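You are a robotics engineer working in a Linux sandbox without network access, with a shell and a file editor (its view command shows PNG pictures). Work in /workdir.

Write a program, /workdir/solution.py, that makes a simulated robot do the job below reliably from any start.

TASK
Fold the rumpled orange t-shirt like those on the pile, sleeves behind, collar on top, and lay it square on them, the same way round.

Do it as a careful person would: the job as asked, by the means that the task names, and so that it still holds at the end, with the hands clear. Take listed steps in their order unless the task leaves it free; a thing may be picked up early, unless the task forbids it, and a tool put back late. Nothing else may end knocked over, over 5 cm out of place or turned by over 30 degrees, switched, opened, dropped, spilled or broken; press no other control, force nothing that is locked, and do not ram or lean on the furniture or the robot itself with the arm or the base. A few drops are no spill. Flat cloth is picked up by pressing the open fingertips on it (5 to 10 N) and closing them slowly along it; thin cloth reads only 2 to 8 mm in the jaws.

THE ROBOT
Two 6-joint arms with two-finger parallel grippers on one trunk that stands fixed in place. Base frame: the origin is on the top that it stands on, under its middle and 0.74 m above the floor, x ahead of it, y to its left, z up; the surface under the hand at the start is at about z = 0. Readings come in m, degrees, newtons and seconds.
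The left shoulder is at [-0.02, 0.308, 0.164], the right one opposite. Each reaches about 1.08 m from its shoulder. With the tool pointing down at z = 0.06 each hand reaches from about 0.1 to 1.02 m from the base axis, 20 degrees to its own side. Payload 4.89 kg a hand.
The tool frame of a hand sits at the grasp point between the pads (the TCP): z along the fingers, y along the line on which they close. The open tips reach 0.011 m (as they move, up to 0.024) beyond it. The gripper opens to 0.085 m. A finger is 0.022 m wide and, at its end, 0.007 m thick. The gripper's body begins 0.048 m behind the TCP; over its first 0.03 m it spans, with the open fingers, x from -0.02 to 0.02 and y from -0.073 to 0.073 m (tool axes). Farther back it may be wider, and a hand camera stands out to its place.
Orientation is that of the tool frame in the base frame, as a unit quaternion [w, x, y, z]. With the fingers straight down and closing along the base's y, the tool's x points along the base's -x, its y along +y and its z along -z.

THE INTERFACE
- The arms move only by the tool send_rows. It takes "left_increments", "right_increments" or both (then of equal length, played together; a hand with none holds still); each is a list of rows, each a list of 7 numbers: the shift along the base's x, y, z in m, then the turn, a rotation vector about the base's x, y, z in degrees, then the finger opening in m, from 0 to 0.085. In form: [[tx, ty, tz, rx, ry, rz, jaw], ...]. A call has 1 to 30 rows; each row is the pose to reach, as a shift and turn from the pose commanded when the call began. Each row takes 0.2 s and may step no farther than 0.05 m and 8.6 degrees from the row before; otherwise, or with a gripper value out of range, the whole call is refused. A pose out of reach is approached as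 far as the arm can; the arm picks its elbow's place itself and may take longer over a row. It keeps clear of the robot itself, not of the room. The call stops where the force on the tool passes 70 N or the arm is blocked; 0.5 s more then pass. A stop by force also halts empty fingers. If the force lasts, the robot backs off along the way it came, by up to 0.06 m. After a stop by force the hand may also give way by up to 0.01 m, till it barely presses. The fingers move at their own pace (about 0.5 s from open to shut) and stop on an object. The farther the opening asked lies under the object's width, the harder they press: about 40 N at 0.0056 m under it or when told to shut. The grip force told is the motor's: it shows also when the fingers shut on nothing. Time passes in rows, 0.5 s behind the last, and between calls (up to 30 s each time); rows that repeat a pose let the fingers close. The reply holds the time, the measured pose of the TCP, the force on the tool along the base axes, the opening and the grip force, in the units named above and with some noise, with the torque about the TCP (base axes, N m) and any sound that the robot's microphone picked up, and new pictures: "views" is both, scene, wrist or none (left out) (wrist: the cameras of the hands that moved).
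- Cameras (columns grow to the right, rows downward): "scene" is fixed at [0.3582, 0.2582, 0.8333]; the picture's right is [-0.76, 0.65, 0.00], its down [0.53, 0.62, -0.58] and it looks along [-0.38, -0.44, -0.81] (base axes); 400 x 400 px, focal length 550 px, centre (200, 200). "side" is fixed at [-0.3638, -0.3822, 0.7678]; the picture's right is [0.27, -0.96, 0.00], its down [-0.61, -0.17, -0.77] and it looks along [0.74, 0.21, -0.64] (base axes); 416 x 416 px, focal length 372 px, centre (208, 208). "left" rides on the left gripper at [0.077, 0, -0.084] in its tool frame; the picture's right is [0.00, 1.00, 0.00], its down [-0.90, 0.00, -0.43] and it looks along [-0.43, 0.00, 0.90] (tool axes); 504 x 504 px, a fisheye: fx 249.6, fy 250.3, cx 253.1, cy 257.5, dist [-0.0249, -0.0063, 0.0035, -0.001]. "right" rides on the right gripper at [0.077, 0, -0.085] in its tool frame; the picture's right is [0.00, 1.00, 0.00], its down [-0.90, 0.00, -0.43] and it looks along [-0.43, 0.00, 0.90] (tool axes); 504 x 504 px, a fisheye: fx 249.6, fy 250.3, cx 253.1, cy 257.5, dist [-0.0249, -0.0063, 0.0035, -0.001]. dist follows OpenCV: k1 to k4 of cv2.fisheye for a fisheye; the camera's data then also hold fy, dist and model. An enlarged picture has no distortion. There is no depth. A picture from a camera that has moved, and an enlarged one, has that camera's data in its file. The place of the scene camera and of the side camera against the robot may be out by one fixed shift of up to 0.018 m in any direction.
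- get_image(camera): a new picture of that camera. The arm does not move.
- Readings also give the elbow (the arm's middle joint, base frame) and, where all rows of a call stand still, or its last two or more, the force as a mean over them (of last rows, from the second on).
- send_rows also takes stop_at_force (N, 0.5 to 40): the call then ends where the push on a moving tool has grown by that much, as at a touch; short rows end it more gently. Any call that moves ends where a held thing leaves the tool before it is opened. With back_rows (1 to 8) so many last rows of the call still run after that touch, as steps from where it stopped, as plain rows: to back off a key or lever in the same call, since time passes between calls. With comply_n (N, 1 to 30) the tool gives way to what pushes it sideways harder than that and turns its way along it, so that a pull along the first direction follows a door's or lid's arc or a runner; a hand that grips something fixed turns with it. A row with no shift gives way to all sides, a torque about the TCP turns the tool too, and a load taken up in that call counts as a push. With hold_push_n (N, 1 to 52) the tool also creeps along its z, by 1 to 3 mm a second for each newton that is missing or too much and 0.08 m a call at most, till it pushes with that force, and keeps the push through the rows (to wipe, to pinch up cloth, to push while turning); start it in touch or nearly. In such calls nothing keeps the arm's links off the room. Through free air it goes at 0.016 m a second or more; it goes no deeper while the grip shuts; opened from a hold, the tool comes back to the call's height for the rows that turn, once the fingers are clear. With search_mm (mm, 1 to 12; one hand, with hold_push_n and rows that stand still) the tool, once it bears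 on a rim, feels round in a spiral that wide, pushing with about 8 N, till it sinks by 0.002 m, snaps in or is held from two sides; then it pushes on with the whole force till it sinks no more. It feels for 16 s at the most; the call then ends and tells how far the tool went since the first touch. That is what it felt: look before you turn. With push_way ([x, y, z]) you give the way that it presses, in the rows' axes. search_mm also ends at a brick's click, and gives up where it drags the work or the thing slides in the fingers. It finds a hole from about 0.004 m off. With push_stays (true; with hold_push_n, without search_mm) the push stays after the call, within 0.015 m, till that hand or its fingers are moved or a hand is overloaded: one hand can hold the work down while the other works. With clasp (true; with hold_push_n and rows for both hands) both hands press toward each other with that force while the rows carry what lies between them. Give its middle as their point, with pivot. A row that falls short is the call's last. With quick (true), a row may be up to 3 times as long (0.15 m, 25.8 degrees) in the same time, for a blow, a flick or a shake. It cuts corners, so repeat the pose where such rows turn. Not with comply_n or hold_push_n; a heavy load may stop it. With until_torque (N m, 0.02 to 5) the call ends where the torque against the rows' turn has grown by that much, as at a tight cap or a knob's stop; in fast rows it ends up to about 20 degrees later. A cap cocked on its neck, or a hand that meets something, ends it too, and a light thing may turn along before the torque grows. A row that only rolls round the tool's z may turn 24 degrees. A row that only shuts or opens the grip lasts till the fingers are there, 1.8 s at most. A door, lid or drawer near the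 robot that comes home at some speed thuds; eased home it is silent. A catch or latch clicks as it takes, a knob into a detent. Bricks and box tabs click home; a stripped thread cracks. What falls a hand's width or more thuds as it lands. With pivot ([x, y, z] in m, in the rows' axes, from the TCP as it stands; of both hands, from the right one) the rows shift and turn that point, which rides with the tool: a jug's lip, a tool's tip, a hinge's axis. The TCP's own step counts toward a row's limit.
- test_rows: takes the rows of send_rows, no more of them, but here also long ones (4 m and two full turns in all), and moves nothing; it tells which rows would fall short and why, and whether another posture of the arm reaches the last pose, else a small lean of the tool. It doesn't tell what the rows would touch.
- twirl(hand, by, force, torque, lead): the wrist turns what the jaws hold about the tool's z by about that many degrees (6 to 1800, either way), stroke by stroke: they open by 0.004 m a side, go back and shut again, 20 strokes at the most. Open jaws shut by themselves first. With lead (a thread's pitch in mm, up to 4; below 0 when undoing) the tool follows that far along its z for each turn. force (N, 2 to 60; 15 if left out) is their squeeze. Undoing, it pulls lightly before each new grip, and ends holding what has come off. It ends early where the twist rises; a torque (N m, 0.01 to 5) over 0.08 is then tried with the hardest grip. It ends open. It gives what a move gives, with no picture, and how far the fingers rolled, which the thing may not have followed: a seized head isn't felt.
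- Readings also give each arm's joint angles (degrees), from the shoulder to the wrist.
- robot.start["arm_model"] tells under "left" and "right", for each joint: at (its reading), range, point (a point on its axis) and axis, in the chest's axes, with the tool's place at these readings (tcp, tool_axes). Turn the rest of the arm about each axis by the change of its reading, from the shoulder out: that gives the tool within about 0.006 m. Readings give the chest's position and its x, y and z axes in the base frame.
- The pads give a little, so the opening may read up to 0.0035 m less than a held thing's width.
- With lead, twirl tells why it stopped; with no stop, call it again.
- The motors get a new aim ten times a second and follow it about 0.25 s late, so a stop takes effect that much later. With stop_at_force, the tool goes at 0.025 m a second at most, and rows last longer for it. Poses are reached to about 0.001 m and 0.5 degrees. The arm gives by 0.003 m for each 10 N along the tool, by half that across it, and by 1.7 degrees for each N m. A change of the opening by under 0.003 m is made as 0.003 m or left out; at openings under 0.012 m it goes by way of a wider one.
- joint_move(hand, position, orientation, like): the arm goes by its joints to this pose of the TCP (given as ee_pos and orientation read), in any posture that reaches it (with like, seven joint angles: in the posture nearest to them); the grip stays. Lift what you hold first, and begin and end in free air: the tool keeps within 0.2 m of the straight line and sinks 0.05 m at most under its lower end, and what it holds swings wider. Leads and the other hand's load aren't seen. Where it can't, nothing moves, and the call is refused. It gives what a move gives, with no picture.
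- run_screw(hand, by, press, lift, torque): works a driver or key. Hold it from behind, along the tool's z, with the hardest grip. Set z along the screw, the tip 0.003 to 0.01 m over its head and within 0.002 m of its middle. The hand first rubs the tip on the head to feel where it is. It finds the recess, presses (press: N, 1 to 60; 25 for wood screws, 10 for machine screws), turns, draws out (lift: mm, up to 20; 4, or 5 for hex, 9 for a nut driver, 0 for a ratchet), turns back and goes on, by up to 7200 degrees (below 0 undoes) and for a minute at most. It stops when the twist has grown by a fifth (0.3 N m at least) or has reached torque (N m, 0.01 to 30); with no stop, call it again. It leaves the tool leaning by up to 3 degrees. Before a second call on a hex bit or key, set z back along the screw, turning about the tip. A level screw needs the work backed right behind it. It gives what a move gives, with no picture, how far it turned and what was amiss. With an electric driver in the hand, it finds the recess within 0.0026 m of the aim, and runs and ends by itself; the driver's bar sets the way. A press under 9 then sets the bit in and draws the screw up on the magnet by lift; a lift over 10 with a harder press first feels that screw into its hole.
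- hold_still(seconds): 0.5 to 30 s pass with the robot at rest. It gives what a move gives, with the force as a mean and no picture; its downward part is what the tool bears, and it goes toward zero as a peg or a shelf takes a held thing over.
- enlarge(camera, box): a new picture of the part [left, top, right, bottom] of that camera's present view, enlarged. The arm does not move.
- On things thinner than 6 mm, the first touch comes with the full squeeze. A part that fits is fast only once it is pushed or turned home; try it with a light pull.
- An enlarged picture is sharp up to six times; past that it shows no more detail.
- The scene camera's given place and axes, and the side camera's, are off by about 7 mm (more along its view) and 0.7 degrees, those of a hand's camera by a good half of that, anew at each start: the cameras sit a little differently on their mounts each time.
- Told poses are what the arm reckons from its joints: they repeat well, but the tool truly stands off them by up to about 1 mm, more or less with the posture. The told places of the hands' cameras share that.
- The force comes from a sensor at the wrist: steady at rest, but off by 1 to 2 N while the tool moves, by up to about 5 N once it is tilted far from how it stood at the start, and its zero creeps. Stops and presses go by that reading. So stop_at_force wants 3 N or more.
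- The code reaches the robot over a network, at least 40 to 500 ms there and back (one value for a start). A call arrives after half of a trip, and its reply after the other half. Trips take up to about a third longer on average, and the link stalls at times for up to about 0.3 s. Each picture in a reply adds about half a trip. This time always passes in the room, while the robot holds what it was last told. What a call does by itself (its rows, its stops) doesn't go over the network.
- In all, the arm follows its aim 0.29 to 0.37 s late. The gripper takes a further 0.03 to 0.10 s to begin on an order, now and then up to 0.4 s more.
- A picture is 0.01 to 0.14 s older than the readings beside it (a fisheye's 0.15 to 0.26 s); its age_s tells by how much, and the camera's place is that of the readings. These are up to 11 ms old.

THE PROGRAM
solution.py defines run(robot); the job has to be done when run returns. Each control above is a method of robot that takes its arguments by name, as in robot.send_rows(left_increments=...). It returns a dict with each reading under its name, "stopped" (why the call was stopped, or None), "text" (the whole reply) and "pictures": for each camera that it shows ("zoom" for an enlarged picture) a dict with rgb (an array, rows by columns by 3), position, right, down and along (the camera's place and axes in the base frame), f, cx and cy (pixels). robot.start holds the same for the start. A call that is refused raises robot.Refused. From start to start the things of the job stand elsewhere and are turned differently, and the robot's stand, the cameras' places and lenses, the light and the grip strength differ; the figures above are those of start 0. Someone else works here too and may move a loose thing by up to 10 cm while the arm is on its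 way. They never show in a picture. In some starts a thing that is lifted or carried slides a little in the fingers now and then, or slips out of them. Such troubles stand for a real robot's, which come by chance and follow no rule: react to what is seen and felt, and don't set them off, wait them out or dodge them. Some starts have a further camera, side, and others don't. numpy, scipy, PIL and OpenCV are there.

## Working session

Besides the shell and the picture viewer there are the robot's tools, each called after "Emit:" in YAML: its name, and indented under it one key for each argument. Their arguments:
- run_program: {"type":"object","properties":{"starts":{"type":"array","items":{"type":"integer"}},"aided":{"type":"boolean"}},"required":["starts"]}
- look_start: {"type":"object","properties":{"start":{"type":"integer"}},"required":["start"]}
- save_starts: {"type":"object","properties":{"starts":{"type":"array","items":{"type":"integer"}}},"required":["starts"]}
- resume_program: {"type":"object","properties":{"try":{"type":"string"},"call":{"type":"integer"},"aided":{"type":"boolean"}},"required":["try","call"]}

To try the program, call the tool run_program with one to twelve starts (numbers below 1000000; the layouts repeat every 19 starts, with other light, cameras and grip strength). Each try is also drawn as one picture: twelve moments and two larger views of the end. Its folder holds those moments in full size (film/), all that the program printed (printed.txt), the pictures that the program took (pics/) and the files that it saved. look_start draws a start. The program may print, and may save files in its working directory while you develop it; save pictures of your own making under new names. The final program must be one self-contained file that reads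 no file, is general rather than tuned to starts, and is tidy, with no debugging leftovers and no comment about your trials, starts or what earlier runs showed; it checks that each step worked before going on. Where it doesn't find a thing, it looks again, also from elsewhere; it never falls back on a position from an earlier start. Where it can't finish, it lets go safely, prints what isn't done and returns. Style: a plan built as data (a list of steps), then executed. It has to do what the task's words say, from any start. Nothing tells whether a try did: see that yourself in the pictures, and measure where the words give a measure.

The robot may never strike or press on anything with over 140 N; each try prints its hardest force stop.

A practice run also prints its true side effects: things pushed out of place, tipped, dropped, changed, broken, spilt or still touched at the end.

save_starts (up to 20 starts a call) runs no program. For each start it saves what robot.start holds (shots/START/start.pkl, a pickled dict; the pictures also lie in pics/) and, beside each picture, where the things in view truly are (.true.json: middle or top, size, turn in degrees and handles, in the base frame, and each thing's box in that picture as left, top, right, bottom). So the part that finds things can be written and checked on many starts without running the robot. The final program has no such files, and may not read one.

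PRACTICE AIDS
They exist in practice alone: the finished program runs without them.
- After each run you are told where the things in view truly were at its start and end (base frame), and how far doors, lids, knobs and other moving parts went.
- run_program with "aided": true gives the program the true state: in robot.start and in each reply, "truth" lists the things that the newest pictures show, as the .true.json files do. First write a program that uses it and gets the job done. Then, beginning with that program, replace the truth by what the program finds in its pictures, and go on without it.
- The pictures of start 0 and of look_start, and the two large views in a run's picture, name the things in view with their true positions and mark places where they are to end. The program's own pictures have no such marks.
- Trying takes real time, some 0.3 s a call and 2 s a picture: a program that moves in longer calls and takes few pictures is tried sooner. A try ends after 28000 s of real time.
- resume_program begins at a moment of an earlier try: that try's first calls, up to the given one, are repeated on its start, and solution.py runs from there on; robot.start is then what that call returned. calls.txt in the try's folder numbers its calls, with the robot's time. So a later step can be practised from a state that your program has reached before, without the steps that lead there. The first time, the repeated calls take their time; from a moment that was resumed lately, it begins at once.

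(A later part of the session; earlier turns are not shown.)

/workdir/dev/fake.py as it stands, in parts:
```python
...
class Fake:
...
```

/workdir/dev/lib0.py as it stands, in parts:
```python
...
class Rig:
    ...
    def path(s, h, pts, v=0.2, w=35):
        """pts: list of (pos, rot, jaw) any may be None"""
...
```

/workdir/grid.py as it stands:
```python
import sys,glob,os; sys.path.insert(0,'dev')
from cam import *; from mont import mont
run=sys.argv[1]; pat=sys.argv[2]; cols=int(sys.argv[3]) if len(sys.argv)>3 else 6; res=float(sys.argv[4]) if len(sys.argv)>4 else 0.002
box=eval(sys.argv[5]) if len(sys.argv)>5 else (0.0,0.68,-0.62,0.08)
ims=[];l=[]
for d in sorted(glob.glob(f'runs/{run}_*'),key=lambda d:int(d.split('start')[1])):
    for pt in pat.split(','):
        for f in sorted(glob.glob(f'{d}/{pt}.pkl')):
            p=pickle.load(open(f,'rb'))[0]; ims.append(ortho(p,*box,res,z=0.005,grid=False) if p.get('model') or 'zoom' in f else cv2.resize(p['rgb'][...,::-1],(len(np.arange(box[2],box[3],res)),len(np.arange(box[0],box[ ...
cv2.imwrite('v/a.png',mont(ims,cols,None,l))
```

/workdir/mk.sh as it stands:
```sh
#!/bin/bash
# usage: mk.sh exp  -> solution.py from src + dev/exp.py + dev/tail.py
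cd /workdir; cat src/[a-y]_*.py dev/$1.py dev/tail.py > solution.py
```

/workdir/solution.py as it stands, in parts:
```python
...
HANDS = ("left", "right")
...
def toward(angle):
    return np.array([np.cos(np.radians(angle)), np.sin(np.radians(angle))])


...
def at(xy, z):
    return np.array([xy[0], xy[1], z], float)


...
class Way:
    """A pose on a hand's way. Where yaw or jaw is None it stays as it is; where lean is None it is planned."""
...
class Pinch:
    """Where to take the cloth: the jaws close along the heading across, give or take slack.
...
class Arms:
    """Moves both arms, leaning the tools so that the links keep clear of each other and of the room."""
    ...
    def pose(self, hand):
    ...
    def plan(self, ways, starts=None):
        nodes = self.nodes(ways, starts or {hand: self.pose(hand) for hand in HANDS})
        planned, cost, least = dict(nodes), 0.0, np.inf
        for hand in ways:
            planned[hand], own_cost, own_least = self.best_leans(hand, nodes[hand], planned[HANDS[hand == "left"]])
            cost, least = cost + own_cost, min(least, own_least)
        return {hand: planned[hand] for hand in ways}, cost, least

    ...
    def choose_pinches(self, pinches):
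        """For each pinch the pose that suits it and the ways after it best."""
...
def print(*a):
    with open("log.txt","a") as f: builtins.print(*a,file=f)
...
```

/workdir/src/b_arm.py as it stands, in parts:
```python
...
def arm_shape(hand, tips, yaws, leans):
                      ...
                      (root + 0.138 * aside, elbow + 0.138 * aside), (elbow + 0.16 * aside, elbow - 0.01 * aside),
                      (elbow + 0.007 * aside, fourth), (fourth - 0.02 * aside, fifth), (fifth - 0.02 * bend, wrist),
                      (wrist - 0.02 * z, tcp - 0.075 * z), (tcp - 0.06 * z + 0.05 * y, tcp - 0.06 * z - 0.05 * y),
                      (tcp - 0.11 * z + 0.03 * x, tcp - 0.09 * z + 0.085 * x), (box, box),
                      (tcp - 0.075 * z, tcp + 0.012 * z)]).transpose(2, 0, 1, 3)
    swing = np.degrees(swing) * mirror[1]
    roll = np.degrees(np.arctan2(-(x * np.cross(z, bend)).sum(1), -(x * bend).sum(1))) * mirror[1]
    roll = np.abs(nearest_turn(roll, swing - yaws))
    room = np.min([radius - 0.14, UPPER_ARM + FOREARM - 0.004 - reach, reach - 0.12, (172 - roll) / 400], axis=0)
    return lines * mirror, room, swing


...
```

Emit:
run_program:
  starts: [0,3,16,7]
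  aided: true

```text
start 0: the program ran to its end; ended at 82 s after 20 calls; force stops 0; side effects: none; picture: runs/008_start0/film.png
truly, at the start (base frame, m): orange t-shirt middle [0.213, -0.163, 0.026], its own corners (two of the hem, then the upper outer ends) [[0.222, -0.146, 0.001], [0.16, -0.173, 0.001], [0.122, -0.189, 0.005], [0.295, -0.107, 0.001]], the middle of its top edge [0.099, -0.148, 0.001], 24% lying open; yellow plug middle [0.164, 0.022, 0.008], turned -90.0 degrees
truly, at the end (base frame, m): orange t-shirt middle [0.357, -0.334, 0.01], its own corners (two of the hem, then the upper outer ends) [[0.548, -0.442, 0.005], [0.246, -0.497, 0.012], [0.109, -0.322, 0.005], [0.53, -0.278, 0.016]], the middle of its top edge [0.319, -0.281, 0.014], 51% lying open; yellow plug middle [0.164, 0.13, 0.008], turned -90.0 degrees; white plug middle [0.167, 0.174, 0.008], turned -90.0 degrees; wiring chart middle [0.497, 0.38, 0.133], turned -90.0 degrees; yellow plug middle [0.164, 0.022, 0.008], turned -90.0 degrees; yellow lead middle [0.13, 0.076, 0.003]; white plug middle [0.167, 0.282, 0.008], turned -90.0 degrees; white lead middle [0.13, 0.229, 0.003]

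start 3: the program ran to its end; ended at 70 s after 20 calls; force stops 0; side effects: none; picture: runs/008_start3/film.png
truly, at the start (base frame, m): orange t-shirt middle [0.122, -0.167, 0.026], its own corners (two of the hem, then the upper outer ends) [[0.125, -0.148, 0.001], [0.076, -0.193, 0.001], [0.045, -0.222, 0.005], [0.18, -0.087, 0.001]], the middle of its top edge [0.01, -0.191, 0.001], 24% lying open; yellow plug middle [0.164, -0.028, 0.008], turned -90.0 degrees; yellow plug middle [0.164, 0.08, 0.008], turned -90.0 degrees; white plug middle [0.167, 0.124, 0.008], turned -90.0 degrees; yellow lead middle [0.13, 0.026, 0.003]; folded orange t-shirt middle [0.17, -0.738, 0.052], turned -104.0 degrees
truly, at the end (base frame, m): orange t-shirt middle [0.356, -0.332, 0.009], its own corners (two of the hem, then the upper outer ends) [[0.545, -0.449, 0.002], [0.242, -0.497, 0.012], [0.115, -0.301, 0.01], [0.528, -0.276, 0.011]], the middle of its top edge [0.32, -0.269, 0.018], 52% lying open; wiring chart middle [0.497, 0.33, 0.133], turned -90.0 degrees; white plug middle [0.167, 0.124, 0.008], turned -90.0 degrees; yellow plug middle [0.164, 0.08, 0.008], turned -90.0 degrees; white plug middle [0.167, 0.232, 0.008], turned -90.0 degrees; yellow plug middle [0.164, -0.028, 0.008], turned -90.0 degrees; white lead middle [0.13, 0.179, 0.003]; yellow lead middle [0.13, 0.026, 0.003]

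start 16: the program ran to its end; ended at 65 s after 20 calls; force stops 0; side effects: none; picture: runs/008_start16/film.png
truly, at the start (base frame, m): orange t-shirt middle [0.241, -0.134, 0.026], its own corners (two of the hem, then the upper outer ends) [[0.252, -0.119, 0.001], [0.187, -0.135, 0.001], [0.146, -0.145, 0.005], [0.33, -0.092, 0.001]], the middle of its top edge [0.13, -0.101, 0.001], 24% lying open; folded orange t-shirt middle [0.226, -0.602, 0.052], turned -71.0 degrees; folded orange t-shirt middle [0.237, -0.601, 0.031], turned -70.0 degrees; yellow plug middle [0.214, 0.072, 0.008], turned -90.0 degrees; folded orange t-shirt middle [0.23, -0.596, 0.01], turned -73.0 degrees; yellow lead middle [0.18, 0.126, 0.003]; yellow plug middle [0.214, 0.18, 0.008], turned -90.0 degrees; white plug middle [0.216, 0.224, 0.008], turned -90.0 degrees
truly, at the end (base frame, m): orange t-shirt middle [0.384, -0.287, 0.01], its own corners (two of the hem, then the upper outer ends) [[0.583, -0.405, 0.002], [0.332, -0.436, 0.002], [0.162, -0.238, 0.014], [0.544, -0.223, 0.012]], the middle of its top edge [0.341, -0.205, 0.002], 54% lying open; yellow plug middle [0.214, 0.072, 0.008], turned -90.0 degrees; yellow plug middle [0.214, 0.18, 0.008], turned -90.0 degrees; white plug middle [0.216, 0.224, 0.008], turned -90.0 degrees; yellow lead middle [0.18, 0.126, 0.003]; white lead middle [0.18, 0.279, 0.003]; white plug middle [0.216, 0.332, 0.008], turned -90.0 degrees; wiring chart middle [0.547, 0.43, 0.133], turned -90.0 degrees

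start 7: the program ran to its end; ended at 85 s after 20 calls; force stops 0; side effects: none; picture: runs/008_start7/film.png
truly, at the start (base frame, m): orange t-shirt middle [0.217, -0.18, 0.026], its own corners (two of the hem, then the upper outer ends) [[0.227, -0.164, 0.001], [0.164, -0.186, 0.001], [0.124, -0.2, 0.005], [0.302, -0.13, 0.001]], the middle of its top edge [0.104, -0.158, 0.001], 23% lying open; folded orange t-shirt middle [0.063, -0.622, 0.052], turned -89.0 degrees; yellow plug middle [0.164, 0.022, 0.008], turned -90.0 degrees; folded orange t-shirt middle [0.076, -0.622, 0.031], turned -88.0 degrees; folded orange t-shirt middle [0.067, -0.619, 0.01], turned -90.0 degrees; yellow plug middle [0.164, 0.13, 0.008], turned -90.0 degrees
truly, at the end (base frame, m): orange t-shirt middle [0.356, -0.326, 0.009], its own corners (two of the hem, then the upper outer ends) [[0.551, -0.436, 0.003], [0.25, -0.498, 0.009], [0.103, -0.322, 0.009], [0.526, -0.261, 0.012]], the middle of its top edge [0.316, -0.255, 0.005], 54% lying open; yellow plug middle [0.164, 0.13, 0.008], turned -90.0 degrees; white plug middle [0.166, 0.174, 0.008], turned -90.0 degrees; wiring chart middle [0.497, 0.38, 0.133], turned -90.0 degrees; yellow plug middle [0.164, 0.022, 0.008], turned -90.0 degrees; yellow lead middle [0.13, 0.076, 0.003]; white plug middle [0.166, 0.282, 0.008], turned -90.0 degrees; white lead middle [0.13, 0.229, 0.003]
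```

```bash
cd /workdir; ls runs | tail -5; cat runs/008_start0/log.txt; python3 grid.py 008 'p*_right' 3 0.0016 '(-0.02,0.68,-0.62,0.14)'
```

```text
007_start9
008_start0
008_start16
008_start3
008_start7
#1 t=1.5 real=2 cpu=0.0 n=4 R [0.42, -0.62, 0.243] F[0.1, 0.3, 0.3] w0.0852 g0.0 
#2 t=8.0 real=20 cpu=0.1 n=28 L [0.29, -0.109, 0.032] F[0.1, -0.1, 1.0] w0.0404 g0.1 
#3 t=20.7 real=218 cpu=0.0 n=10 L [0.29, -0.11, 0.027] F[0.9, -0.7, 5.2] w0.0079 g9.6 
#4 t=27.5 real=115 cpu=0.1 n=29 L [0.527, -0.304, 0.069] F[1.1, -0.4, -1.3] w0.0076 g8.0 
#5 t=30.1 real=44 cpu=0.0 n=9 R [0.273, -0.24, 0.323] F[-0.1, 0.1, -0.7] w0.0852 g0.0 
#6 pic 1 right
B [ 0.17  -0.242]
#7 t=32.9 real=42 cpu=0.1 n=9 R [0.176, -0.241, 0.031] F[-0.1, 0.2, -0.2] w0.04 g0.0 
#8 t=36.6 real=56 cpu=0.0 n=10 R [0.177, -0.24, 0.028] F[0.4, -0.8, 3.7] w0.0032 g39.9 
#9 t=39.6 real=47 cpu=0.1 n=11 L [0.536, -0.12, 0.4] F[2.0, -0.5, -2.1] w0.0076 g9.0 R [0.155, -0.12, 0.401] F[0.8, -0.2, -0.7] w0.0032 g39.6 
#10 t=42.8 real=46 cpu=0.0 n=2 R [0.102, -0.12, 0.401] F[3.2, -0.3, -0.8] w0.0032 g39.8 stopped in row 2 (right hand): the force on the tool changed by as muc
span 0.43277297207436166
#11 t=46.1 real=54 cpu=0.1 n=13 L [0.518, -0.024, 0.034] F[-1.5, -1.2, 1.2] w0.0076 g8.9 R [0.101, -0.093, 0.037] F[1.9, -0.3, -0.3] w0.0032 g40.1 
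#12 t=48.1 real=21 cpu=0.0 n=5 L [0.518, -0.024, 0.113] F[-0.1, -0.9, -2.1] w0.0396 g0.1 R [0.1, -0.094, 0.117] F[0.9, -0.4, -0.5] w0.04 g0.1 
#13 t=51.9 real=7 cpu=0.1 n=15 L [0.36, 0.12, 0.323] F[-0.2, 0.1, 0.0] w0.0848 g0.0 R [0.363, -0.25, 0.362] F[-0.2, 0.5, -0.5] w0.0852 g0.0 
#14 pic 2 right
hem [array([ 0.234, -0.224]), array([ 0.537, -0.17 ])]
#15 t=56.5 real=10 cpu=0.4 n=17 L [0.519, -0.163, 0.031] F[1.1, 0.6, 0.3] w0.04 g0.1 R [0.247, -0.213, 0.032] F[0.1, 0.2, 0.0] w0.0404 g0.0 
#16 t=74.0 real=205 cpu=0.0 n=10 L [0.519, -0.164, 0.027] F[-0.3, 0.9, 6.2] w0.0032 g26.7 R [0.248, -0.212, 0.026] F[2.3, -0.5, 5.5] w0.004 g12.4 
#17 t=76.3 real=23 cpu=0.0 n=8 L [0.528, -0.423, 0.03] F[-0.2, -0.2, -0.8] w0.0032 g26.2 R [0.256, -0.486, 0.032] F[3.3, 1.2, -0.3] w0.0036 g12.5 
#18 t=78.2 real=15 cpu=0.0 n=5 L [0.529, -0.422, 0.11] F[2.6, -0.1, -1.9] w0.0404 g0.1 R [0.256, -0.486, 0.112] F[0.4, 0.1, -0.5] w0.0396 g0.0 
#19 t=82.1 real=5 cpu=0.1 n=15 L [0.36, 0.12, 0.322] F[-0.2, -0.3, -0.7] w0.0852 g0.0 R [0.363, -0.25, 0.362] F[-0.1, 0.2, -0.4] w0.0852 g0.1 
#20 pic 3 right
[[0.548, -0.442, 0.005], [0.246, -0.497, 0.012], [0.109, -0.322, 0.005], [0.53, -0.278, 0.016]]
```

View /workdir/v/a.png

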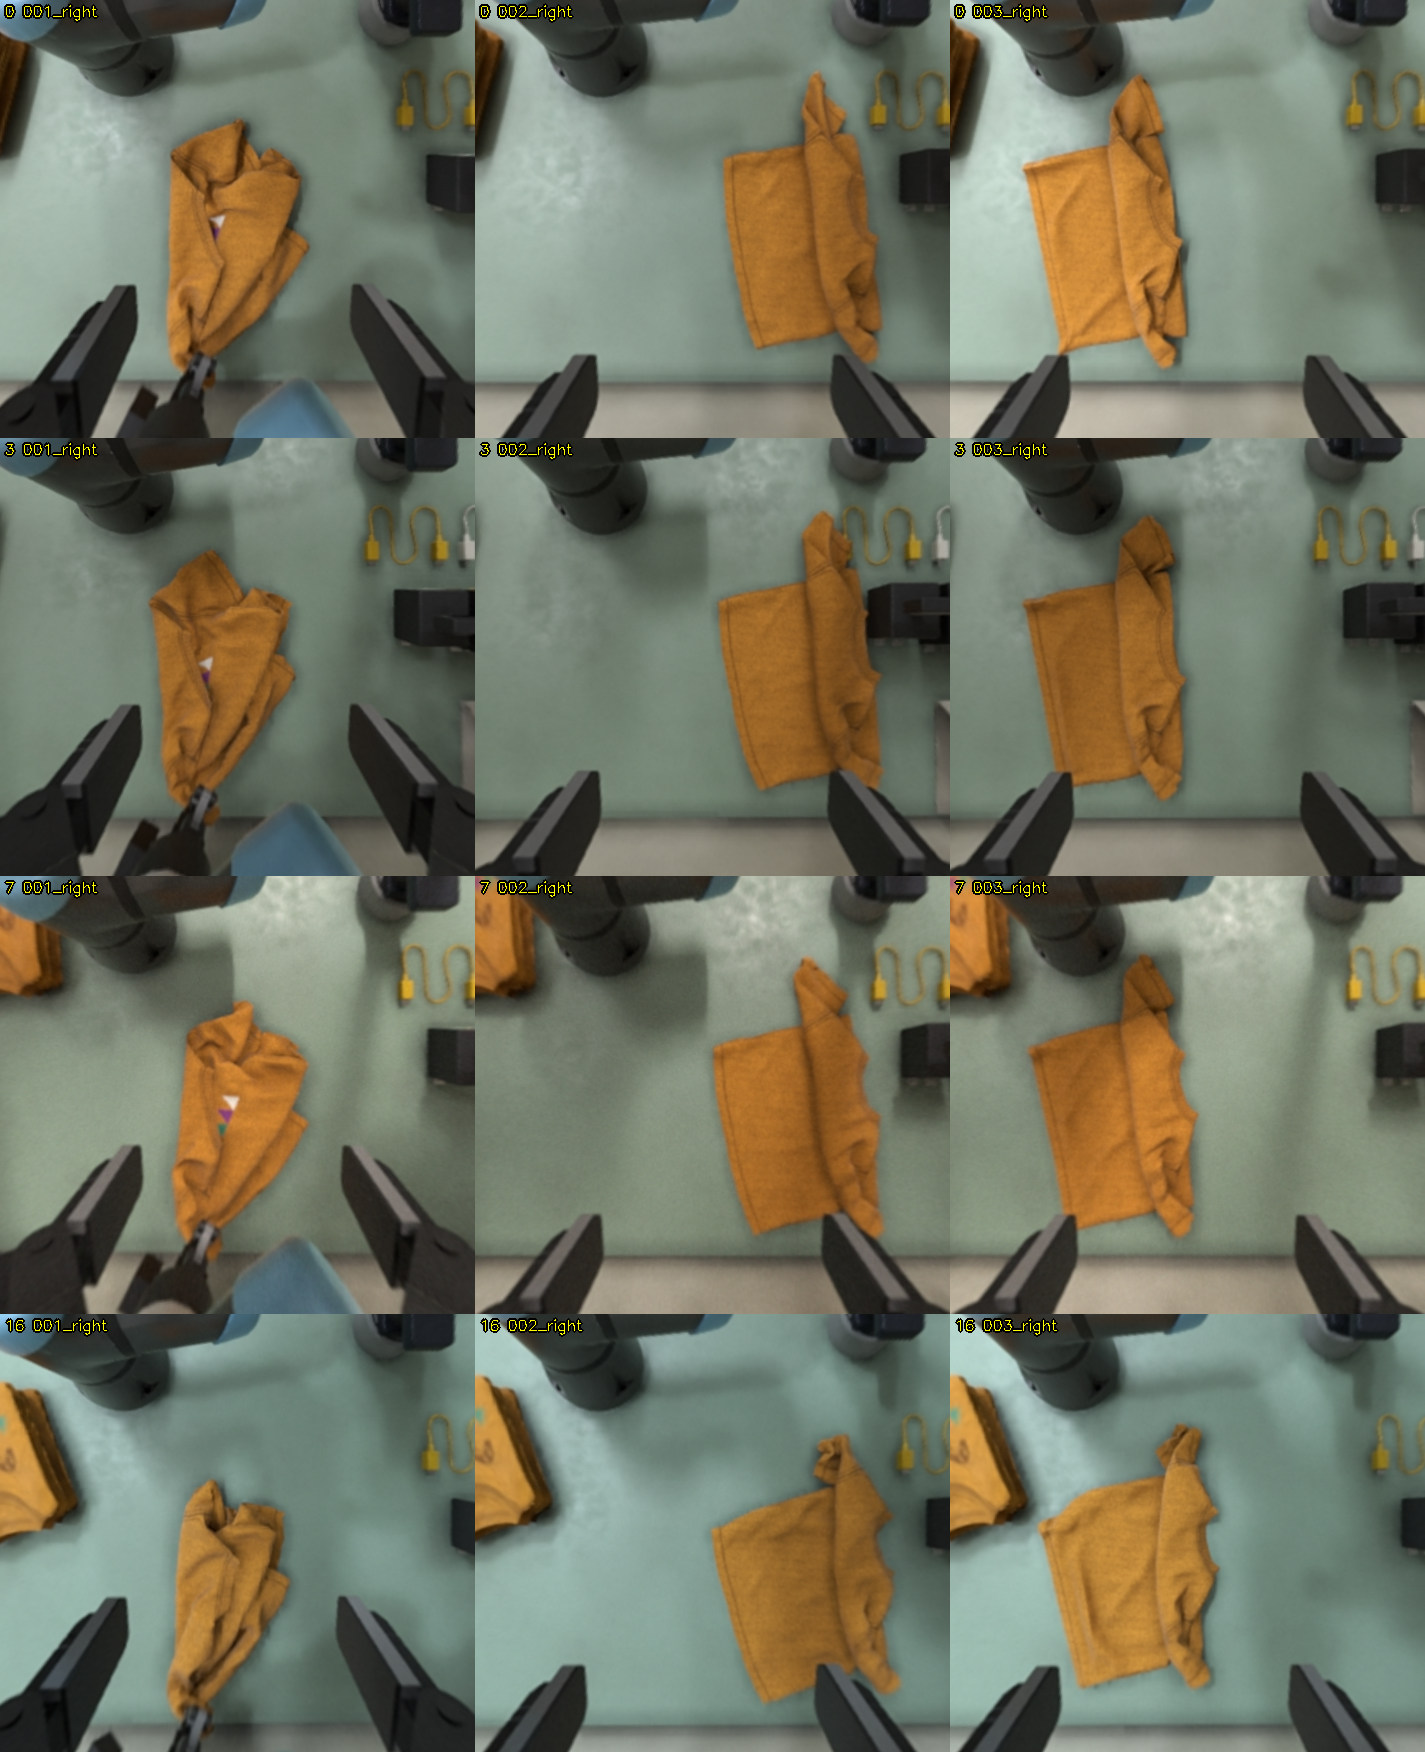

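```bash
cd /workdir; for s in 3 7 16; do grep "n=10 " runs/008_start$s/log.txt | cut -c1-200;  grep -B1 "n=10 " runs/008_start$s/log.txt | cut -c1-22 | tr '\n' ' '; echo; done; cat runs/007_start0/log.txt | cut -c1-210 | head -30; cat runs/008_start0/calls.txt | cut -c1-200| head
```

```text
#3 t=12.0 real=72 cpu=0.0 n=10 L [0.176, -0.092, 0.028] F[-0.3, -0.3, 5.9] w0.0065 g36.6 
#8 t=28.1 real=69 cpu=0.0 n=10 R [0.173, -0.286, 0.028] F[1.8, -1.3, 5.6] w0.0027 g44.3 
#16 t=61.0 real=160 cpu=0.0 n=10 L [0.522, -0.161, 0.027] F[-1.1, -1.4, 5.0] w0.0032 g44.1 R [0.258, -0.22, 0.027] F[2.8, -0.5, 5.3] w0.0032 g33.1 
#2 t=7.7 real=19 cpu=0 #3 t=12.0 real=72 cpu= -- #7 t=24.5 real=56 cpu= #8 t=28.1 real=69 cpu= -- #15 t=48.0 real=8 cpu= #16 t=61.0 real=160 cp 
#3 t=17.0 real=158 cpu=0.0 n=10 L [0.296, -0.132, 0.028] F[-0.2, -0.9, 5.4] w0.0088 g6.1 
#8 t=46.7 real=239 cpu=0.0 n=10 R [0.184, -0.231, 0.027] F[0.2, -0.1, 6.1] w0.0032 g10.3 
#16 t=76.1 real=70 cpu=0.0 n=10 L [0.532, -0.172, 0.029] F[-1.2, -1.2, 5.9] w0.0036 g26.3 R [0.268, -0.232, 0.026] F[2.8, 1.3, 5.7] w0.0032 g40.0 
#2 t=8.1 real=22 cpu=0 #3 t=17.0 real=158 cpu -- #7 t=29.4 real=42 cpu= #8 t=46.7 real=239 cpu -- #15 t=67.5 real=7 cpu= #16 t=76.1 real=70 cpu 
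#3 t=8.2 real=68 cpu=0.0 n=10 L [0.328, -0.095, 0.028] F[-0.9, 0.1, 6.1] w0.007 g17.0 
#8 t=25.8 real=69 cpu=0.0 n=10 R [0.273, -0.302, 0.031] F[-0.7, 1.0, 6.2] w0.0038 g26.8 
#16 t=54.1 real=105 cpu=0.0 n=10 L [0.575, -0.148, 0.029] F[-2.5, -0.5, 5.7] w0.0038 g19.0 R [0.354, -0.21, 0.028] F[0.1, 0.2, 5.3] w0.0045 g8.2 
#2 t=4.2 real=14 cpu=0 #3 t=8.2 real=68 cpu=0 -- #7 t=21.8 real=45 cpu= #8 t=25.8 real=69 cpu= -- #15 t=45.5 real=8 cpu= #16 t=54.1 real=105 cp 
t=1.9 real=1.9 L [0.35, 0.12, 0.4] F[0.0, 0.0, 0.2] w0.0852 g0.1 R [0.42, -0.5, 0.3] F[0.5, -0.4, 0.1] w0.0852 g0.1 
t=11.9 real=3.0 L [0.35, 0.12, 0.4] F[0.0, -0.2, -0.1] w0.0852 g0.1 R [0.359, -0.249, 0.2] F[0.0, -0.3, -0.1] w0.0852 g0.1 
t=13.8 real=14.7 L [0.35, 0.12, 0.4] F[0.0, -0.2, -0.1] w0.0852 g0.1 R [0.291, -0.11, 0.038] F[0.0, 0.3, 0.5] w0.04 g0.0 
t=15.3 real=35.9 L [0.35, 0.12, 0.4] F[0.0, -0.3, 0.1] w0.0852 g0.0 R [0.291, -0.11, 0.026] F[0.3, -0.1, 2.5] w0.04 g0.1 stopped in row 1 (right hand): the force on the tool changed
t=22.1 real=174.8 L [0.35, 0.12, 0.4] F[0.2, -0.1, 0.0] w0.0852 g0.0 R [0.291, -0.11, 0.027] F[-0.3, -1.2, 7.3] w0.0072 g17.4 
t=25.0 real=81.6 L [0.35, 0.12, 0.4] F[-0.3, -0.1, -0.3] w0.0852 g0.1 R [0.359, -0.1, 0.498] F[0.2, -0.1, -1.0] w0.0072 g17.3 
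t=28.9 real=85.8 L [0.417, -0.193, 0.284] F[-1.5, 0.3, 1.1] w0.0852 g0.0 R [0.415, -0.493, 0.11] F[-0.3, 0.0, -0.3] w0.0072 g16.9 stopped in row 17 (left hand): the arm was blocked; the comm
   ! the left forearm leant on something, up to 51 N
   ! stops so far: 1
   ! stopped in row 17 (left hand): the arm was blocked; the commanded pose is now the measured one
pic 1 left None 5.0s
    {'centre': [0.367, -0.353, 0.024], 'top_z': 0.11, 'own_corners': [[0.478, -0.295, 0.002], [0.406, -0.186, 0.003], [0.26, -0.168, 0.006], [0.42, -0.491, 0.088]], 'lies_open': 0.41, 'neck': [0.325, -0.353, 0.
t=31.6 real=52.9 L [0.26, -0.168, 0.037] F[-0.7, -0.3, -0.1] w0.0404 g0.0 R [0.415, -0.492, 0.112] F[0.6, -0.2, -0.4] w0.0072 g17.3 
   ! stops so far: 1
t=33.2 real=30.2 L [0.26, -0.169, 0.024] F[0.4, -0.1, 1.4] w0.0404 g0.2 R [0.415, -0.492, 0.112] F[0.4, 0.0, -0.8] w0.0072 g17.1 stopped in row 1 (left hand): the force on the tool changed 
   ! stops so far: 1
t=44.3 real=174.4 L [0.26, -0.169, 0.025] F[-1.0, -0.7, 3.9] w0.0036 g10.1 R [0.415, -0.492, 0.112] F[0.2, -0.1, -0.7] w0.0072 g16.5 
   ! stops so far: 1
t=47.6 real=61.8 L [0.5, -0.079, 0.398] F[0.2, -0.4, -0.8] w0.0036 g10.5 R [0.5, -0.48, 0.4] F[0.0, 0.5, -1.0] w0.0072 g17.1 
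   ! stops so far: 1
t=49.4 real=44.7 L [0.5, -0.061, 0.399] F[-1.0, -2.2, -0.6] w0.004 g10.7 R [0.5, -0.5, 0.4] F[0.4, 3.3, -0.6] w0.0076 g18.4 stopped in row 1 (left hand): the force on the tool changed 
   ! stops so far: 1
t=55.4 real=110.1 L [0.416, -0.198, 0.299] F[-2.2, 0.8, 0.2] w0.0852 g0.1 R [0.42, -0.62, 0.25] F[-0.1, 0.6, -0.6] w0.0404 g0.0 stopped in row 24 (left hand): the arm was blocked; the comm
   ! the left forearm leant on something, up to 60 N
   ! stops so far: 2
   ! stopped in row 24 (left hand): the arm was blocked; the commanded pose is now the measured one
pic 2 left None 2.4s
    {'centre': [0.325, -0.351, 0.008], 'top_z': 0.036, 'own_corners': [[0.515, -0.497, 0.002], [0.505, -0.204, 0.005], [0.253, -0.119, 0.003], [0.291, -0.506, 0.015]], 'lies_open': 0.67, 'neck': [0.305, -0.33, 
t=57.2 real=3.1 L [0.42, -0.12, 0.149] F[-0.1, 0.4, -0.2] w0.0852 g0.0 R [0.42, -0.62, 0.25] F[0.2, 0.3, -0.6] w0.0404 g0.0 
   ! the left forearm leant on something, up to 5 N
1 1.5 s send_rows
2 8.0 s send_rows
3 20.7 s send_rows
4 27.5 s send_rows
5 30.1 s send_rows
6 30.2 s get_image
7 32.9 s send_rows
8 36.6 s send_rows
9 39.6 s send_rows
10 42.8 s send_rows
```

```bash
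cd /workdir; cat > /tmp/t.py <<'E'
import sys,os; sys.path[:0]=['/workdir','/workdir/dev']; os.chdir('/tmp/fk')
import solution as S, numpy as np, fake
from solution import *
import builtins; print=builtins.print
a=Arms(fake.Fake(0)); W=0.6; edge=-0.04
a.room.wall=W
a.room.boxes['devices']=(np.array([W-0.32,edge+0.05+0.3]),0,np.array([0.06,0.3,0.09]))
a.room.boxes['chart']=(np.array([W-0.1,edge+0.15+0.3]),0,np.array([0.1,0.3,0.25]))
a.room.boxes['pile']=(np.array([W-0.45,-0.64]),0,np.array([0.12,0.14,0.065]))
span=0.43
for phi0,yf,phi1,c in ((112,-0.25,105,(0.27,-0.05)),(112,-0.2,105,(0.27,-0.05)),(105,-0.25,105,(0.28,-0.05)),(120,-0.2,105,(0.27,-0.05)),(100,-0.28,100,(0.3,-0.05))):
  for yr in (30,-150,90,-90,0):
    f0=np.array([W-0.05,yf]); n0=f0-span*toward(phi0-90); c=np.array(c); f1=c+span/2*toward(phi1-90); n1=c-span/2*toward(phi1-90)
    st={'left':Way(at([W-.055,-0.12],0.38),-100.,np.array([8.,0]),0),'right':Way(at([W-.055-span,-0.12],0.38),float(yr),np.zeros(2),0)}
    def lay(p0,p1): return [Way(at(p0,0.34)),Way(at(p0+0.15*(p1-p0),0.29)),Way(at(p1,0.12)),Way(at(p1,0.015))]
    pl,cost,least=a.plan({'left':lay(f0,f1),'right':lay(n0,n1)},st)
    print(phi0,yf,yr,n0.round(2),n1.round(2),'cost %.1f least %.3f'%(cost,least),[tuple(map(int,n.lean)) for n in pl['right']])
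E
python3 /tmp/t.py
```

```text
112 -0.25 30 [ 0.15 -0.41] [ 0.06 -0.11] cost 111.8 least -0.016 [(0, 0), (0, 0), (0, 0), (-8, -8), (-8, -16), (-8, -16), (0, -8), (0, 0), (0, 0), (0, 0), (0, 8), (0, 8)]
112 -0.25 -150 [ 0.15 -0.41] [ 0.06 -0.11] cost 1792.7 least -0.079 [(0, 0), (0, 16), (-8, 8), (-16, 0), (-16, 0), (-16, 0), (-8, -8), (-16, 0), (-16, 16), (-24, 32), (-32, 24), (-32, 24)]
112 -0.25 90 [ 0.15 -0.41] [ 0.06 -0.11] cost 109.5 least -0.016 [(0, 0), (0, 0), (0, 0), (-8, -8), (-8, -16), (-8, -16), (0, -8), (0, 0), (0, 0), (0, 0), (0, 0), (0, 8)]
112 -0.25 -90 [ 0.15 -0.41] [ 0.06 -0.11] cost 113.8 least -0.016 [(0, 0), (0, 0), (0, 0), (-8, -8), (-16, -8), (-16, -8), (-8, -8), (-8, -8), (-8, 0), (-8, 0), (-16, 8), (-24, 16)]
112 -0.25 0 [ 0.15 -0.41] [ 0.06 -0.11] cost 111.7 least -0.016 [(0, 0), (0, 0), (0, 0), (-8, -8), (-16, -8), (-16, -8), (-8, -8), (-8, -8), (-8, 0), (-8, 0), (-8, 8), (-16, 8)]
112 -0.2 30 [ 0.15 -0.36] [ 0.06 -0.11] cost 108.8 least -0.016 [(0, 0), (0, 0), (0, 0), (-8, 0), (-8, -8), (-8, -8), (0, 0), (0, 0), (0, 0), (0, 0), (0, 8), (0, 8)]
112 -0.2 -150 [ 0.15 -0.36] [ 0.06 -0.11] cost 1788.1 least -0.079 [(0, 0), (-8, 16), (-8, 8), (-8, 0), (-8, -8), (-8, -8), (-8, 0), (-8, 8), (-24, 16), (-32, 24), (-32, 24), (-32, 24)]
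112 -0.2 90 [ 0.15 -0.36] [ 0.06 -0.11] cost 106.5 least -0.016 [(0, 0), (0, 0), (0, 0), (-8, 0), (-8, -8), (-8, -8), (0, 0), (0, 0), (0, 0), (0, 0), (0, 0), (0, 8)]
112 -0.2 -90 [ 0.15 -0.36] [ 0.06 -0.11] cost 110.8 least -0.016 [(0, 0), (0, 0), (0, 0), (-8, 0), (-8, -8), (-8, -8), (-8, -8), (-8, 0), (-8, 0), (-8, 0), (-16, 8), (-24, 16)]
112 -0.2 0 [ 0.15 -0.36] [ 0.06 -0.11] cost 108.7 least -0.016 [(0, 0), (0, 0), (0, 0), (-8, 0), (-8, -8), (-8, -8), (-8, -8), (-8, 0), (-8, 0), (-8, 0), (-8, 8), (-16, 8)]
105 -0.25 30 [ 0.13 -0.36] [ 0.07 -0.11] cost 110.8 least -0.016 [(0, 0), (0, 0), (0, 0), (-8, 0), (-16, 0), (-8, -8), (-8, -8), (-8, 0), (-8, 0), (-8, 0), (-8, 8), (-8, 8)]
105 -0.25 -150 [ 0.13 -0.36] [ 0.07 -0.11] cost 1788.0 least -0.079 [(0, 0), (-8, 16), (-8, 8), (-8, 0), (-16, 0), (-16, 0), (-8, 0), (-8, 8), (-24, 16), (-32, 24), (-32, 24), (-32, 24)]
105 -0.25 90 [ 0.13 -0.36] [ 0.07 -0.11] cost 108.7 least -0.016 [(0, 0), (0, 0), (0, 0), (-8, 0), (-16, 0), (-8, -8), (0, -8), (0, 0), (0, 0), (0, 0), (0, 0), (0, 8)]
105 -0.25 -90 [ 0.13 -0.36] [ 0.07 -0.11] cost 112.0 least -0.016 [(0, 0), (0, 0), (0, 0), (-8, 0), (-16, 0), (-8, -8), (-8, -8), (-8, 0), (-8, 0), (-8, 0), (-16, 0), (-24, 8)]
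105 -0.25 0 [ 0.13 -0.36] [ 0.07 -0.11] cost 109.9 least -0.016 [(0, 0), (0, 0), (0, 0), (-8, 0), (-16, 0), (-8, -8), (-8, -8), (-8, 0), (-8, 0), (-8, 0), (-8, 0), (-8, 8)]
120 -0.2 30 [ 0.18 -0.42] [ 0.06 -0.11] cost 109.8 least -0.016 [(0, 0), (0, 0), (0, 0), (-8, 0), (-8, -8), (-8, -8), (0, -8), (0, -8), (0, 0), (0, 0), (0, 0), (0, 8), (0, 8)]
120 -0.2 -150 [ 0.18 -0.42] [ 0.06 -0.11] cost 1790.6 least -0.079 [(0, 0), (0, 16), (-8, 8), (-8, 0), (-8, -8), (-8, -8), (0, -8), (0, 0), (-8, 8), (-24, 16), (-32, 24), (-32, 24), (-32, 24)]
120 -0.2 90 [ 0.18 -0.42] [ 0.06 -0.11] cost 107.4 least -0.016 [(0, 0), (0, 0), (0, 0), (-8, 0), (-8, -8), (-8, -8), (0, -8), (0, -8), (0, 0), (0, 0), (0, 0), (0, 0), (0, 8)]
120 -0.2 -90 [ 0.18 -0.42] [ 0.06 -0.11] cost 111.8 least -0.016 [(0, 0), (0, 0), (0, 0), (-8, 0), (-8, -8), (-8, -8), (-8, -8), (-8, -8), (-8, 0), (-8, 0), (-8, 0), (-16, 8), (-24, 16)]
120 -0.2 0 [ 0.18 -0.42] [ 0.06 -0.11] cost 109.7 least -0.016 [(0, 0), (0, 0), (0, 0), (-8, 0), (-8, -8), (-8, -8), (-8, -8), (-8, -8), (-8, 0), (-8, 0), (-8, 0), (-8, 8), (-16, 8)]
100 -0.28 30 [ 0.13 -0.35] [ 0.09 -0.09] cost 110.5 least -0.016 [(0, 0), (0, 0), (-8, 0), (-16, 0), (-16, 0), (-8, 0), (-8, 0), (-8, 0), (-8, 0), (-8, 8), (-16, 16)]
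100 -0.28 -150 [ 0.13 -0.35] [ 0.09 -0.09] cost 1787.4 least -0.079 [(0, 0), (-16, 8), (-16, 0), (-16, 0), (-16, 0), (-8, 0), (-16, 8), (-16, 24), (-24, 32), (-24, 32), (-32, 24)]
100 -0.28 90 [ 0.13 -0.35] [ 0.09 -0.09] cost 107.8 least -0.016 [(0, 0), (0, 0), (0, -8), (0, -16), (0, -8), (0, 0), (0, 0), (0, 0), (0, 0), (0, 0), (0, 8)]
100 -0.28 -90 [ 0.13 -0.35] [ 0.09 -0.09] cost 109.8 least -0.016 [(0, 0), (0, 0), (-8, 0), (-16, 0), (-16, 0), (-8, 0), (-8, 0), (-8, 0), (-8, 0), (-8, 0), (-16, 8)]
100 -0.28 0 [ 0.13 -0.35] [ 0.09 -0.09] cost 109.4 least -0.016 [(0, 0), (0, 0), (-8, 0), (-16, 0), (-16, 0), (-8, 0), (-8, 0), (-8, 0), (-8, 0), (-8, 0), (-16, 8)]
```

```bash
cd /workdir; sed -i 's/room = np.min(\[radius - 0.14,/room = np.min([radius - 0.15,/' src/b_arm.py; ./mk.sh e6; cat > /tmp/t.py <<'E'
import sys,os; sys.path[:0]=['/workdir','/workdir/dev']; os.chdir('/tmp/fk')
import solution as S, numpy as np, fake
from solution import *
import builtins; print=builtins.print
a=Arms(fake.Fake(0)); W=0.6; edge=-0.04
a.room.wall=W
a.room.boxes['devices']=(np.array([W-0.32,edge+0.05+0.3]),0,np.array([0.06,0.3,0.09]))
a.room.boxes['chart']=(np.array([W-0.1,edge+0.15+0.3]),0,np.array([0.1,0.3,0.25]))
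a.room.boxes['pile']=(np.array([W-0.45,-0.63]),0,np.array([0.115,0.1,0.065]))
def arc(P,u,v,hi,turn=0):
    r=abs(u)-0.09; s=np.sign(u)
    return [Way(at(P(s*(0.09+r*np.cos(t)),v),0.012+hi*np.sin(t)),0) for t in np.radians([35,70,110,145,180])]
def test(name,pin):
    ch=a.choose_pinches(pin)
    st={h:a.pose(h) for h in HANDS}; st.update(ch)
    if 'left' not in ch: st['left']=Way(np.array([0.36,0.15,0.3]),0.,np.zeros(2),0.085)
    pl,cost,least=a.plan({h:[replace(w,yaw=ch[h].yaw+w.yaw) for w in p.later] for h,p in pin.items()},st)
    print('  ',name,'cost %.1f least %.3f'%(cost,least),{h:(int(ch[h].yaw),[tuple(map(int,n.lean)) for n in pl[h]]) for h in pl})
for phi,H in ((105,(0.39,-0.445)),(110,(0.42,-0.435)),(100,(0.39,-0.42))):
    d=toward(phi); e=toward(phi-90); P=lambda u,v: np.array(H)+u*e+v*d
    print(phi,H,P(-0.25,0.295),P(-0.161,0),P(0.25,0.295),P(0.161,0))
    for s in (-1,1):
        test(f'side {s}',{'left':Pinch(P(s*0.24,0.29),phi-90,45,later=arc(P,s*0.24,0.29,0.10)),'right':Pinch(P(s*0.148,0.012),phi-90,45,later=arc(P,s*0.148,0.012,0.045))})
    def half(u,v0,v1): return [Way(at(P(u,(v0+v1)/2+(v0-v1)/2*np.cos(t)),0.025+0.12*np.sin(t)),0,liked=tuple(-np.sign(u)*15*e)) for t in np.radians([35,70,110,145,180])]
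    for v0,v1 in ((0.385,0.02),(0.012,0.39)):
      for near,far in (('right','left'),('left','right')):
        test(f'half {v0} near={near}',{near:Pinch(P(-0.065,v0),phi,20,later=half(-0.065,v0,v1),liked=tuple(15*e)),far:Pinch(P(0.065,v0),phi,20,later=half(0.065,v0,v1),liked=tuple(-15*e))})
E
python3 /tmp/t.py
```

```text
105 (0.39, -0.445) [ 0.07216693 -0.22475664] [ 0.23448594 -0.48666987] [ 0.55512984 -0.09534712] [ 0.54551406 -0.40333013]
   side -1 cost 39.9 least -0.006 {'left': (-120, [(-15, -27), (-8, -40), (-16, -32), (-8, -24), (0, -16), (0, -8), (0, 0), (0, 0), (0, 0)]), 'right': (-52, [(-9, 12), (-16, 8), (-16, 8), (-8, 0), (0, 0), (0, 0), (0, 0), (0, 0), (0, 0)])}
   side 1 cost 15.1 least -0.002 {'left': (-120, [(15, 27), (8, 16), (0, 8), (0, 0), (0, 0), (0, 0), (0, 0), (0, 0), (0, 0)]), 'right': (-30, [(6, -4), (8, 0), (0, 0), (0, 0), (0, 0), (0, 0), (0, 0), (0, 0), (0, 0)])}
   half 0.385 near=right cost 17.2 least 0.008 {'right': (-5, [(23, -2), (16, 0), (16, 0), (16, 0), (16, 0), (16, 0), (8, 0), (8, 0), (8, 0), (0, 0)]), 'left': (-144, [(13, 9), (0, 8), (-8, 0), (-8, 0), (-8, 0), (-8, 0), (-8, -8), (-8, -8), (0, -16), (0, -24)])}
   half 0.385 near=left cost 18.7 least 0.005 {'left': (34, [(19, 13), (24, 8), (24, 0), (24, 0), (24, 0), (24, -8), (24, -16), (16, -16), (16, -24), (8, -24)]), 'right': (15, [(-30, -8), (-24, -8), (-16, -8), (-16, -8), (-16, -8), (-16, -8), (-16, -8), (-16, -8), (-16, -8), (-16, -8)])}
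   half 0.012 near=right cost 42.4 least -0.007 {'right': (35, [(6, 4), (8, 8), (8, 0), (8, 0), (16, 0), (16, 0), (16, 0), (16, 0), (16, 0), (16, 0)]), 'left': (-145, [(-6, -4), (0, -16), (-8, -16), (-8, -8), (-8, 0), (-16, 0), (-16, 0), (-16, 0), (-16, 8), (-16, 16)])}
   half 0.012 near=left cost 187.5 least -0.016 {'left': (-4, [(15, -1), (16, -24), (16, -32), (24, -24), (24, -16), (24, -8), (24, 0), (24, 8), (24, 8), (24, 8)]), 'right': (15, [(-23, -6), (-16, -8), (-16, 0), (-16, -8), (-16, -8), (-16, -8), (-16, -8), (-16, 0), (-16, 0), (-16, 8)])}
110 (0.42, -0.435) [ 0.0841809  -0.24329571] [ 0.26870949 -0.49006524] [ 0.55402721 -0.07228564] [ 0.57129051 -0.37993476]
   side -1 cost 20.9 least 0.008 {'left': (-115, [(-10, -21), (-8, -40), (-8, -32), (-8, -24), (0, -16), (0, -8), (0, 0), (0, 0), (0, 0)]), 'right': (-70, [(-2, 7), (0, 0), (0, 0), (0, 0), (0, 0), (0, 0), (0, 0), (0, 0), (0, 0)])}
   side 1 cost 34.2 least -0.007 {'left': (65, [(13, 29), (8, 16), (0, 8), (0, 0), (0, 0), (0, 0), (0, 0), (0, 0), (0, 0)]), 'right': (-25, [(21, -10), (16, -8), (16, 0), (8, 0), (0, 0), (0, 0), (0, 0), (0, 0), (0, 0)])}
   half 0.385 near=right cost 14.5 least 0.007 {'right': (20, [(22, 8), (16, 8), (16, 8), (16, 8), (16, 8), (16, 8), (16, 8), (16, 8), (16, 8), (8, 8)]), 'left': (-140, [(12, 10), (0, 8), (-8, 0), (-8, -8), (-8, -8), (-8, -8), (-8, -8), (0, -8), (0, -8), (0, -16)])}
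   half 0.385 near=left cost 24.7 least 0.002 {'left': (20, [(22, 8), (24, 8), (24, 8), (24, 8), (24, 0), (24, 0), (24, -8), (24, -16), (24, -24), (16, -24)]), 'right': (20, [(-30, -10), (-24, -8), (-16, -8), (-16, -8), (-16, -8), (-16, -8), (-16, -8), (-16, -8), (-8, 0), (-8, 0)])}
   half 0.012 near=right cost 41.4 least -0.008 {'right': (40, [(12, 10), (8, 8), (16, 8), (16, 8), (16, 8), (16, 8), (16, 8), (16, 8), (16, 8), (16, 8)]), 'left': (-180, [(8, 0), (8, -16), (8, -8), (0, -8), (-8, -8), (-8, -8), (-8, -8), (-8, 0), (-8, 8), (-8, 16)])}
   half 0.012 near=left cost 87.6 least -0.009 {'left': (0, [(24, 0), (24, -24), (24, -24), (24, -16), (24, -8), (24, 0), (24, 0), (24, 8), (24, 8), (24, 8)]), 'right': (19, [(-15, -5), (-8, -8), (-8, 0), (-16, -8), (-16, -8), (-16, -8), (-16, -8), (-16, -8), (-16, 0), (-24, 8)])}
100 (0.39, -0.42) [ 0.09257185 -0.17289376] [ 0.23144595 -0.44795736] [ 0.58497573 -0.08606967] [ 0.54855405 -0.39204264]
   side -1 cost 13.5 least 0.012 {'left': (-102, [(-5, -23), (-8, -24), (0, -16), (0, -8), (0, 0), (0, 0), (0, 0), (0, 0), (0, 8)]), 'right': (-35, [(-19, 13), (-16, 0), (-16, 0), (-8, 0), (-8, 0), (0, 0), (0, 0), (0, 0), (0, 0)])}
   side 1 cost 200.2 least -0.026 {'left': (54, [(18, 26), (24, 16), (16, 8), (8, 0), (0, 0), (0, 0), (0, 0), (0, 0), (0, 0)]), 'right': (-35, [(13, -9), (8, 0), (0, 0), (0, 0), (0, 0), (0, 0), (0, 0), (0, 0), (0, 0)])}
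   half 0.385 near=right cost 30.8 least -0.006 {'right': (29, [(20, 11), (16, 8), (16, 8), (16, 8), (16, 8), (16, 8), (16, 8), (16, 8), (8, 8), (0, 8)]), 'left': (-190, [(15, -2), (-8, 0), (-8, 0), (-8, 0), (-8, 0), (-8, 0), (-8, 0), (-8, -8), (0, -16), (0, -24)])}
   half 0.385 near=left cost 8.1 least 0.009 {'left': (30, [(20, 12), (16, 8), (16, 0), (16, 0), (16, 0), (16, 0), (16, 0), (16, -8), (8, -8), (8, -8)]), 'right': (29, [(-13, -7), (-16, 0), (-16, 0), (-16, 0), (-16, 0), (-16, 0), (-16, 0), (-16, 0), (-16, 0), (-16, 0)])}
   half 0.012 near=right cost 82.4 least -0.014 {'right': (30, [(6, 4), (8, 8), (8, 8), (8, 8), (16, 8), (16, 8), (16, 8), (16, 8), (16, 8), (16, 16)]), 'left': (-150, [(0, 0), (0, -16), (0, -16), (-8, -16), (-8, -8), (-8, 0), (-16, 0), (-16, 0), (-16, 8), (-16, 16)])}
   half 0.012 near=left cost 57.3 least -0.007 {'left': (29, [(27, 15), (8, -8), (8, -8), (16, -8), (16, 0), (16, 0), (16, 0), (16, 0), (16, 8), (16, 16)]), 'right': (30, [(-20, -12), (-16, 0), (-16, 0), (-16, 0), (-16, 0), (-16, 0), (-16, 0), (-16, 0), (-16, 0), (-16, 0)])}
```

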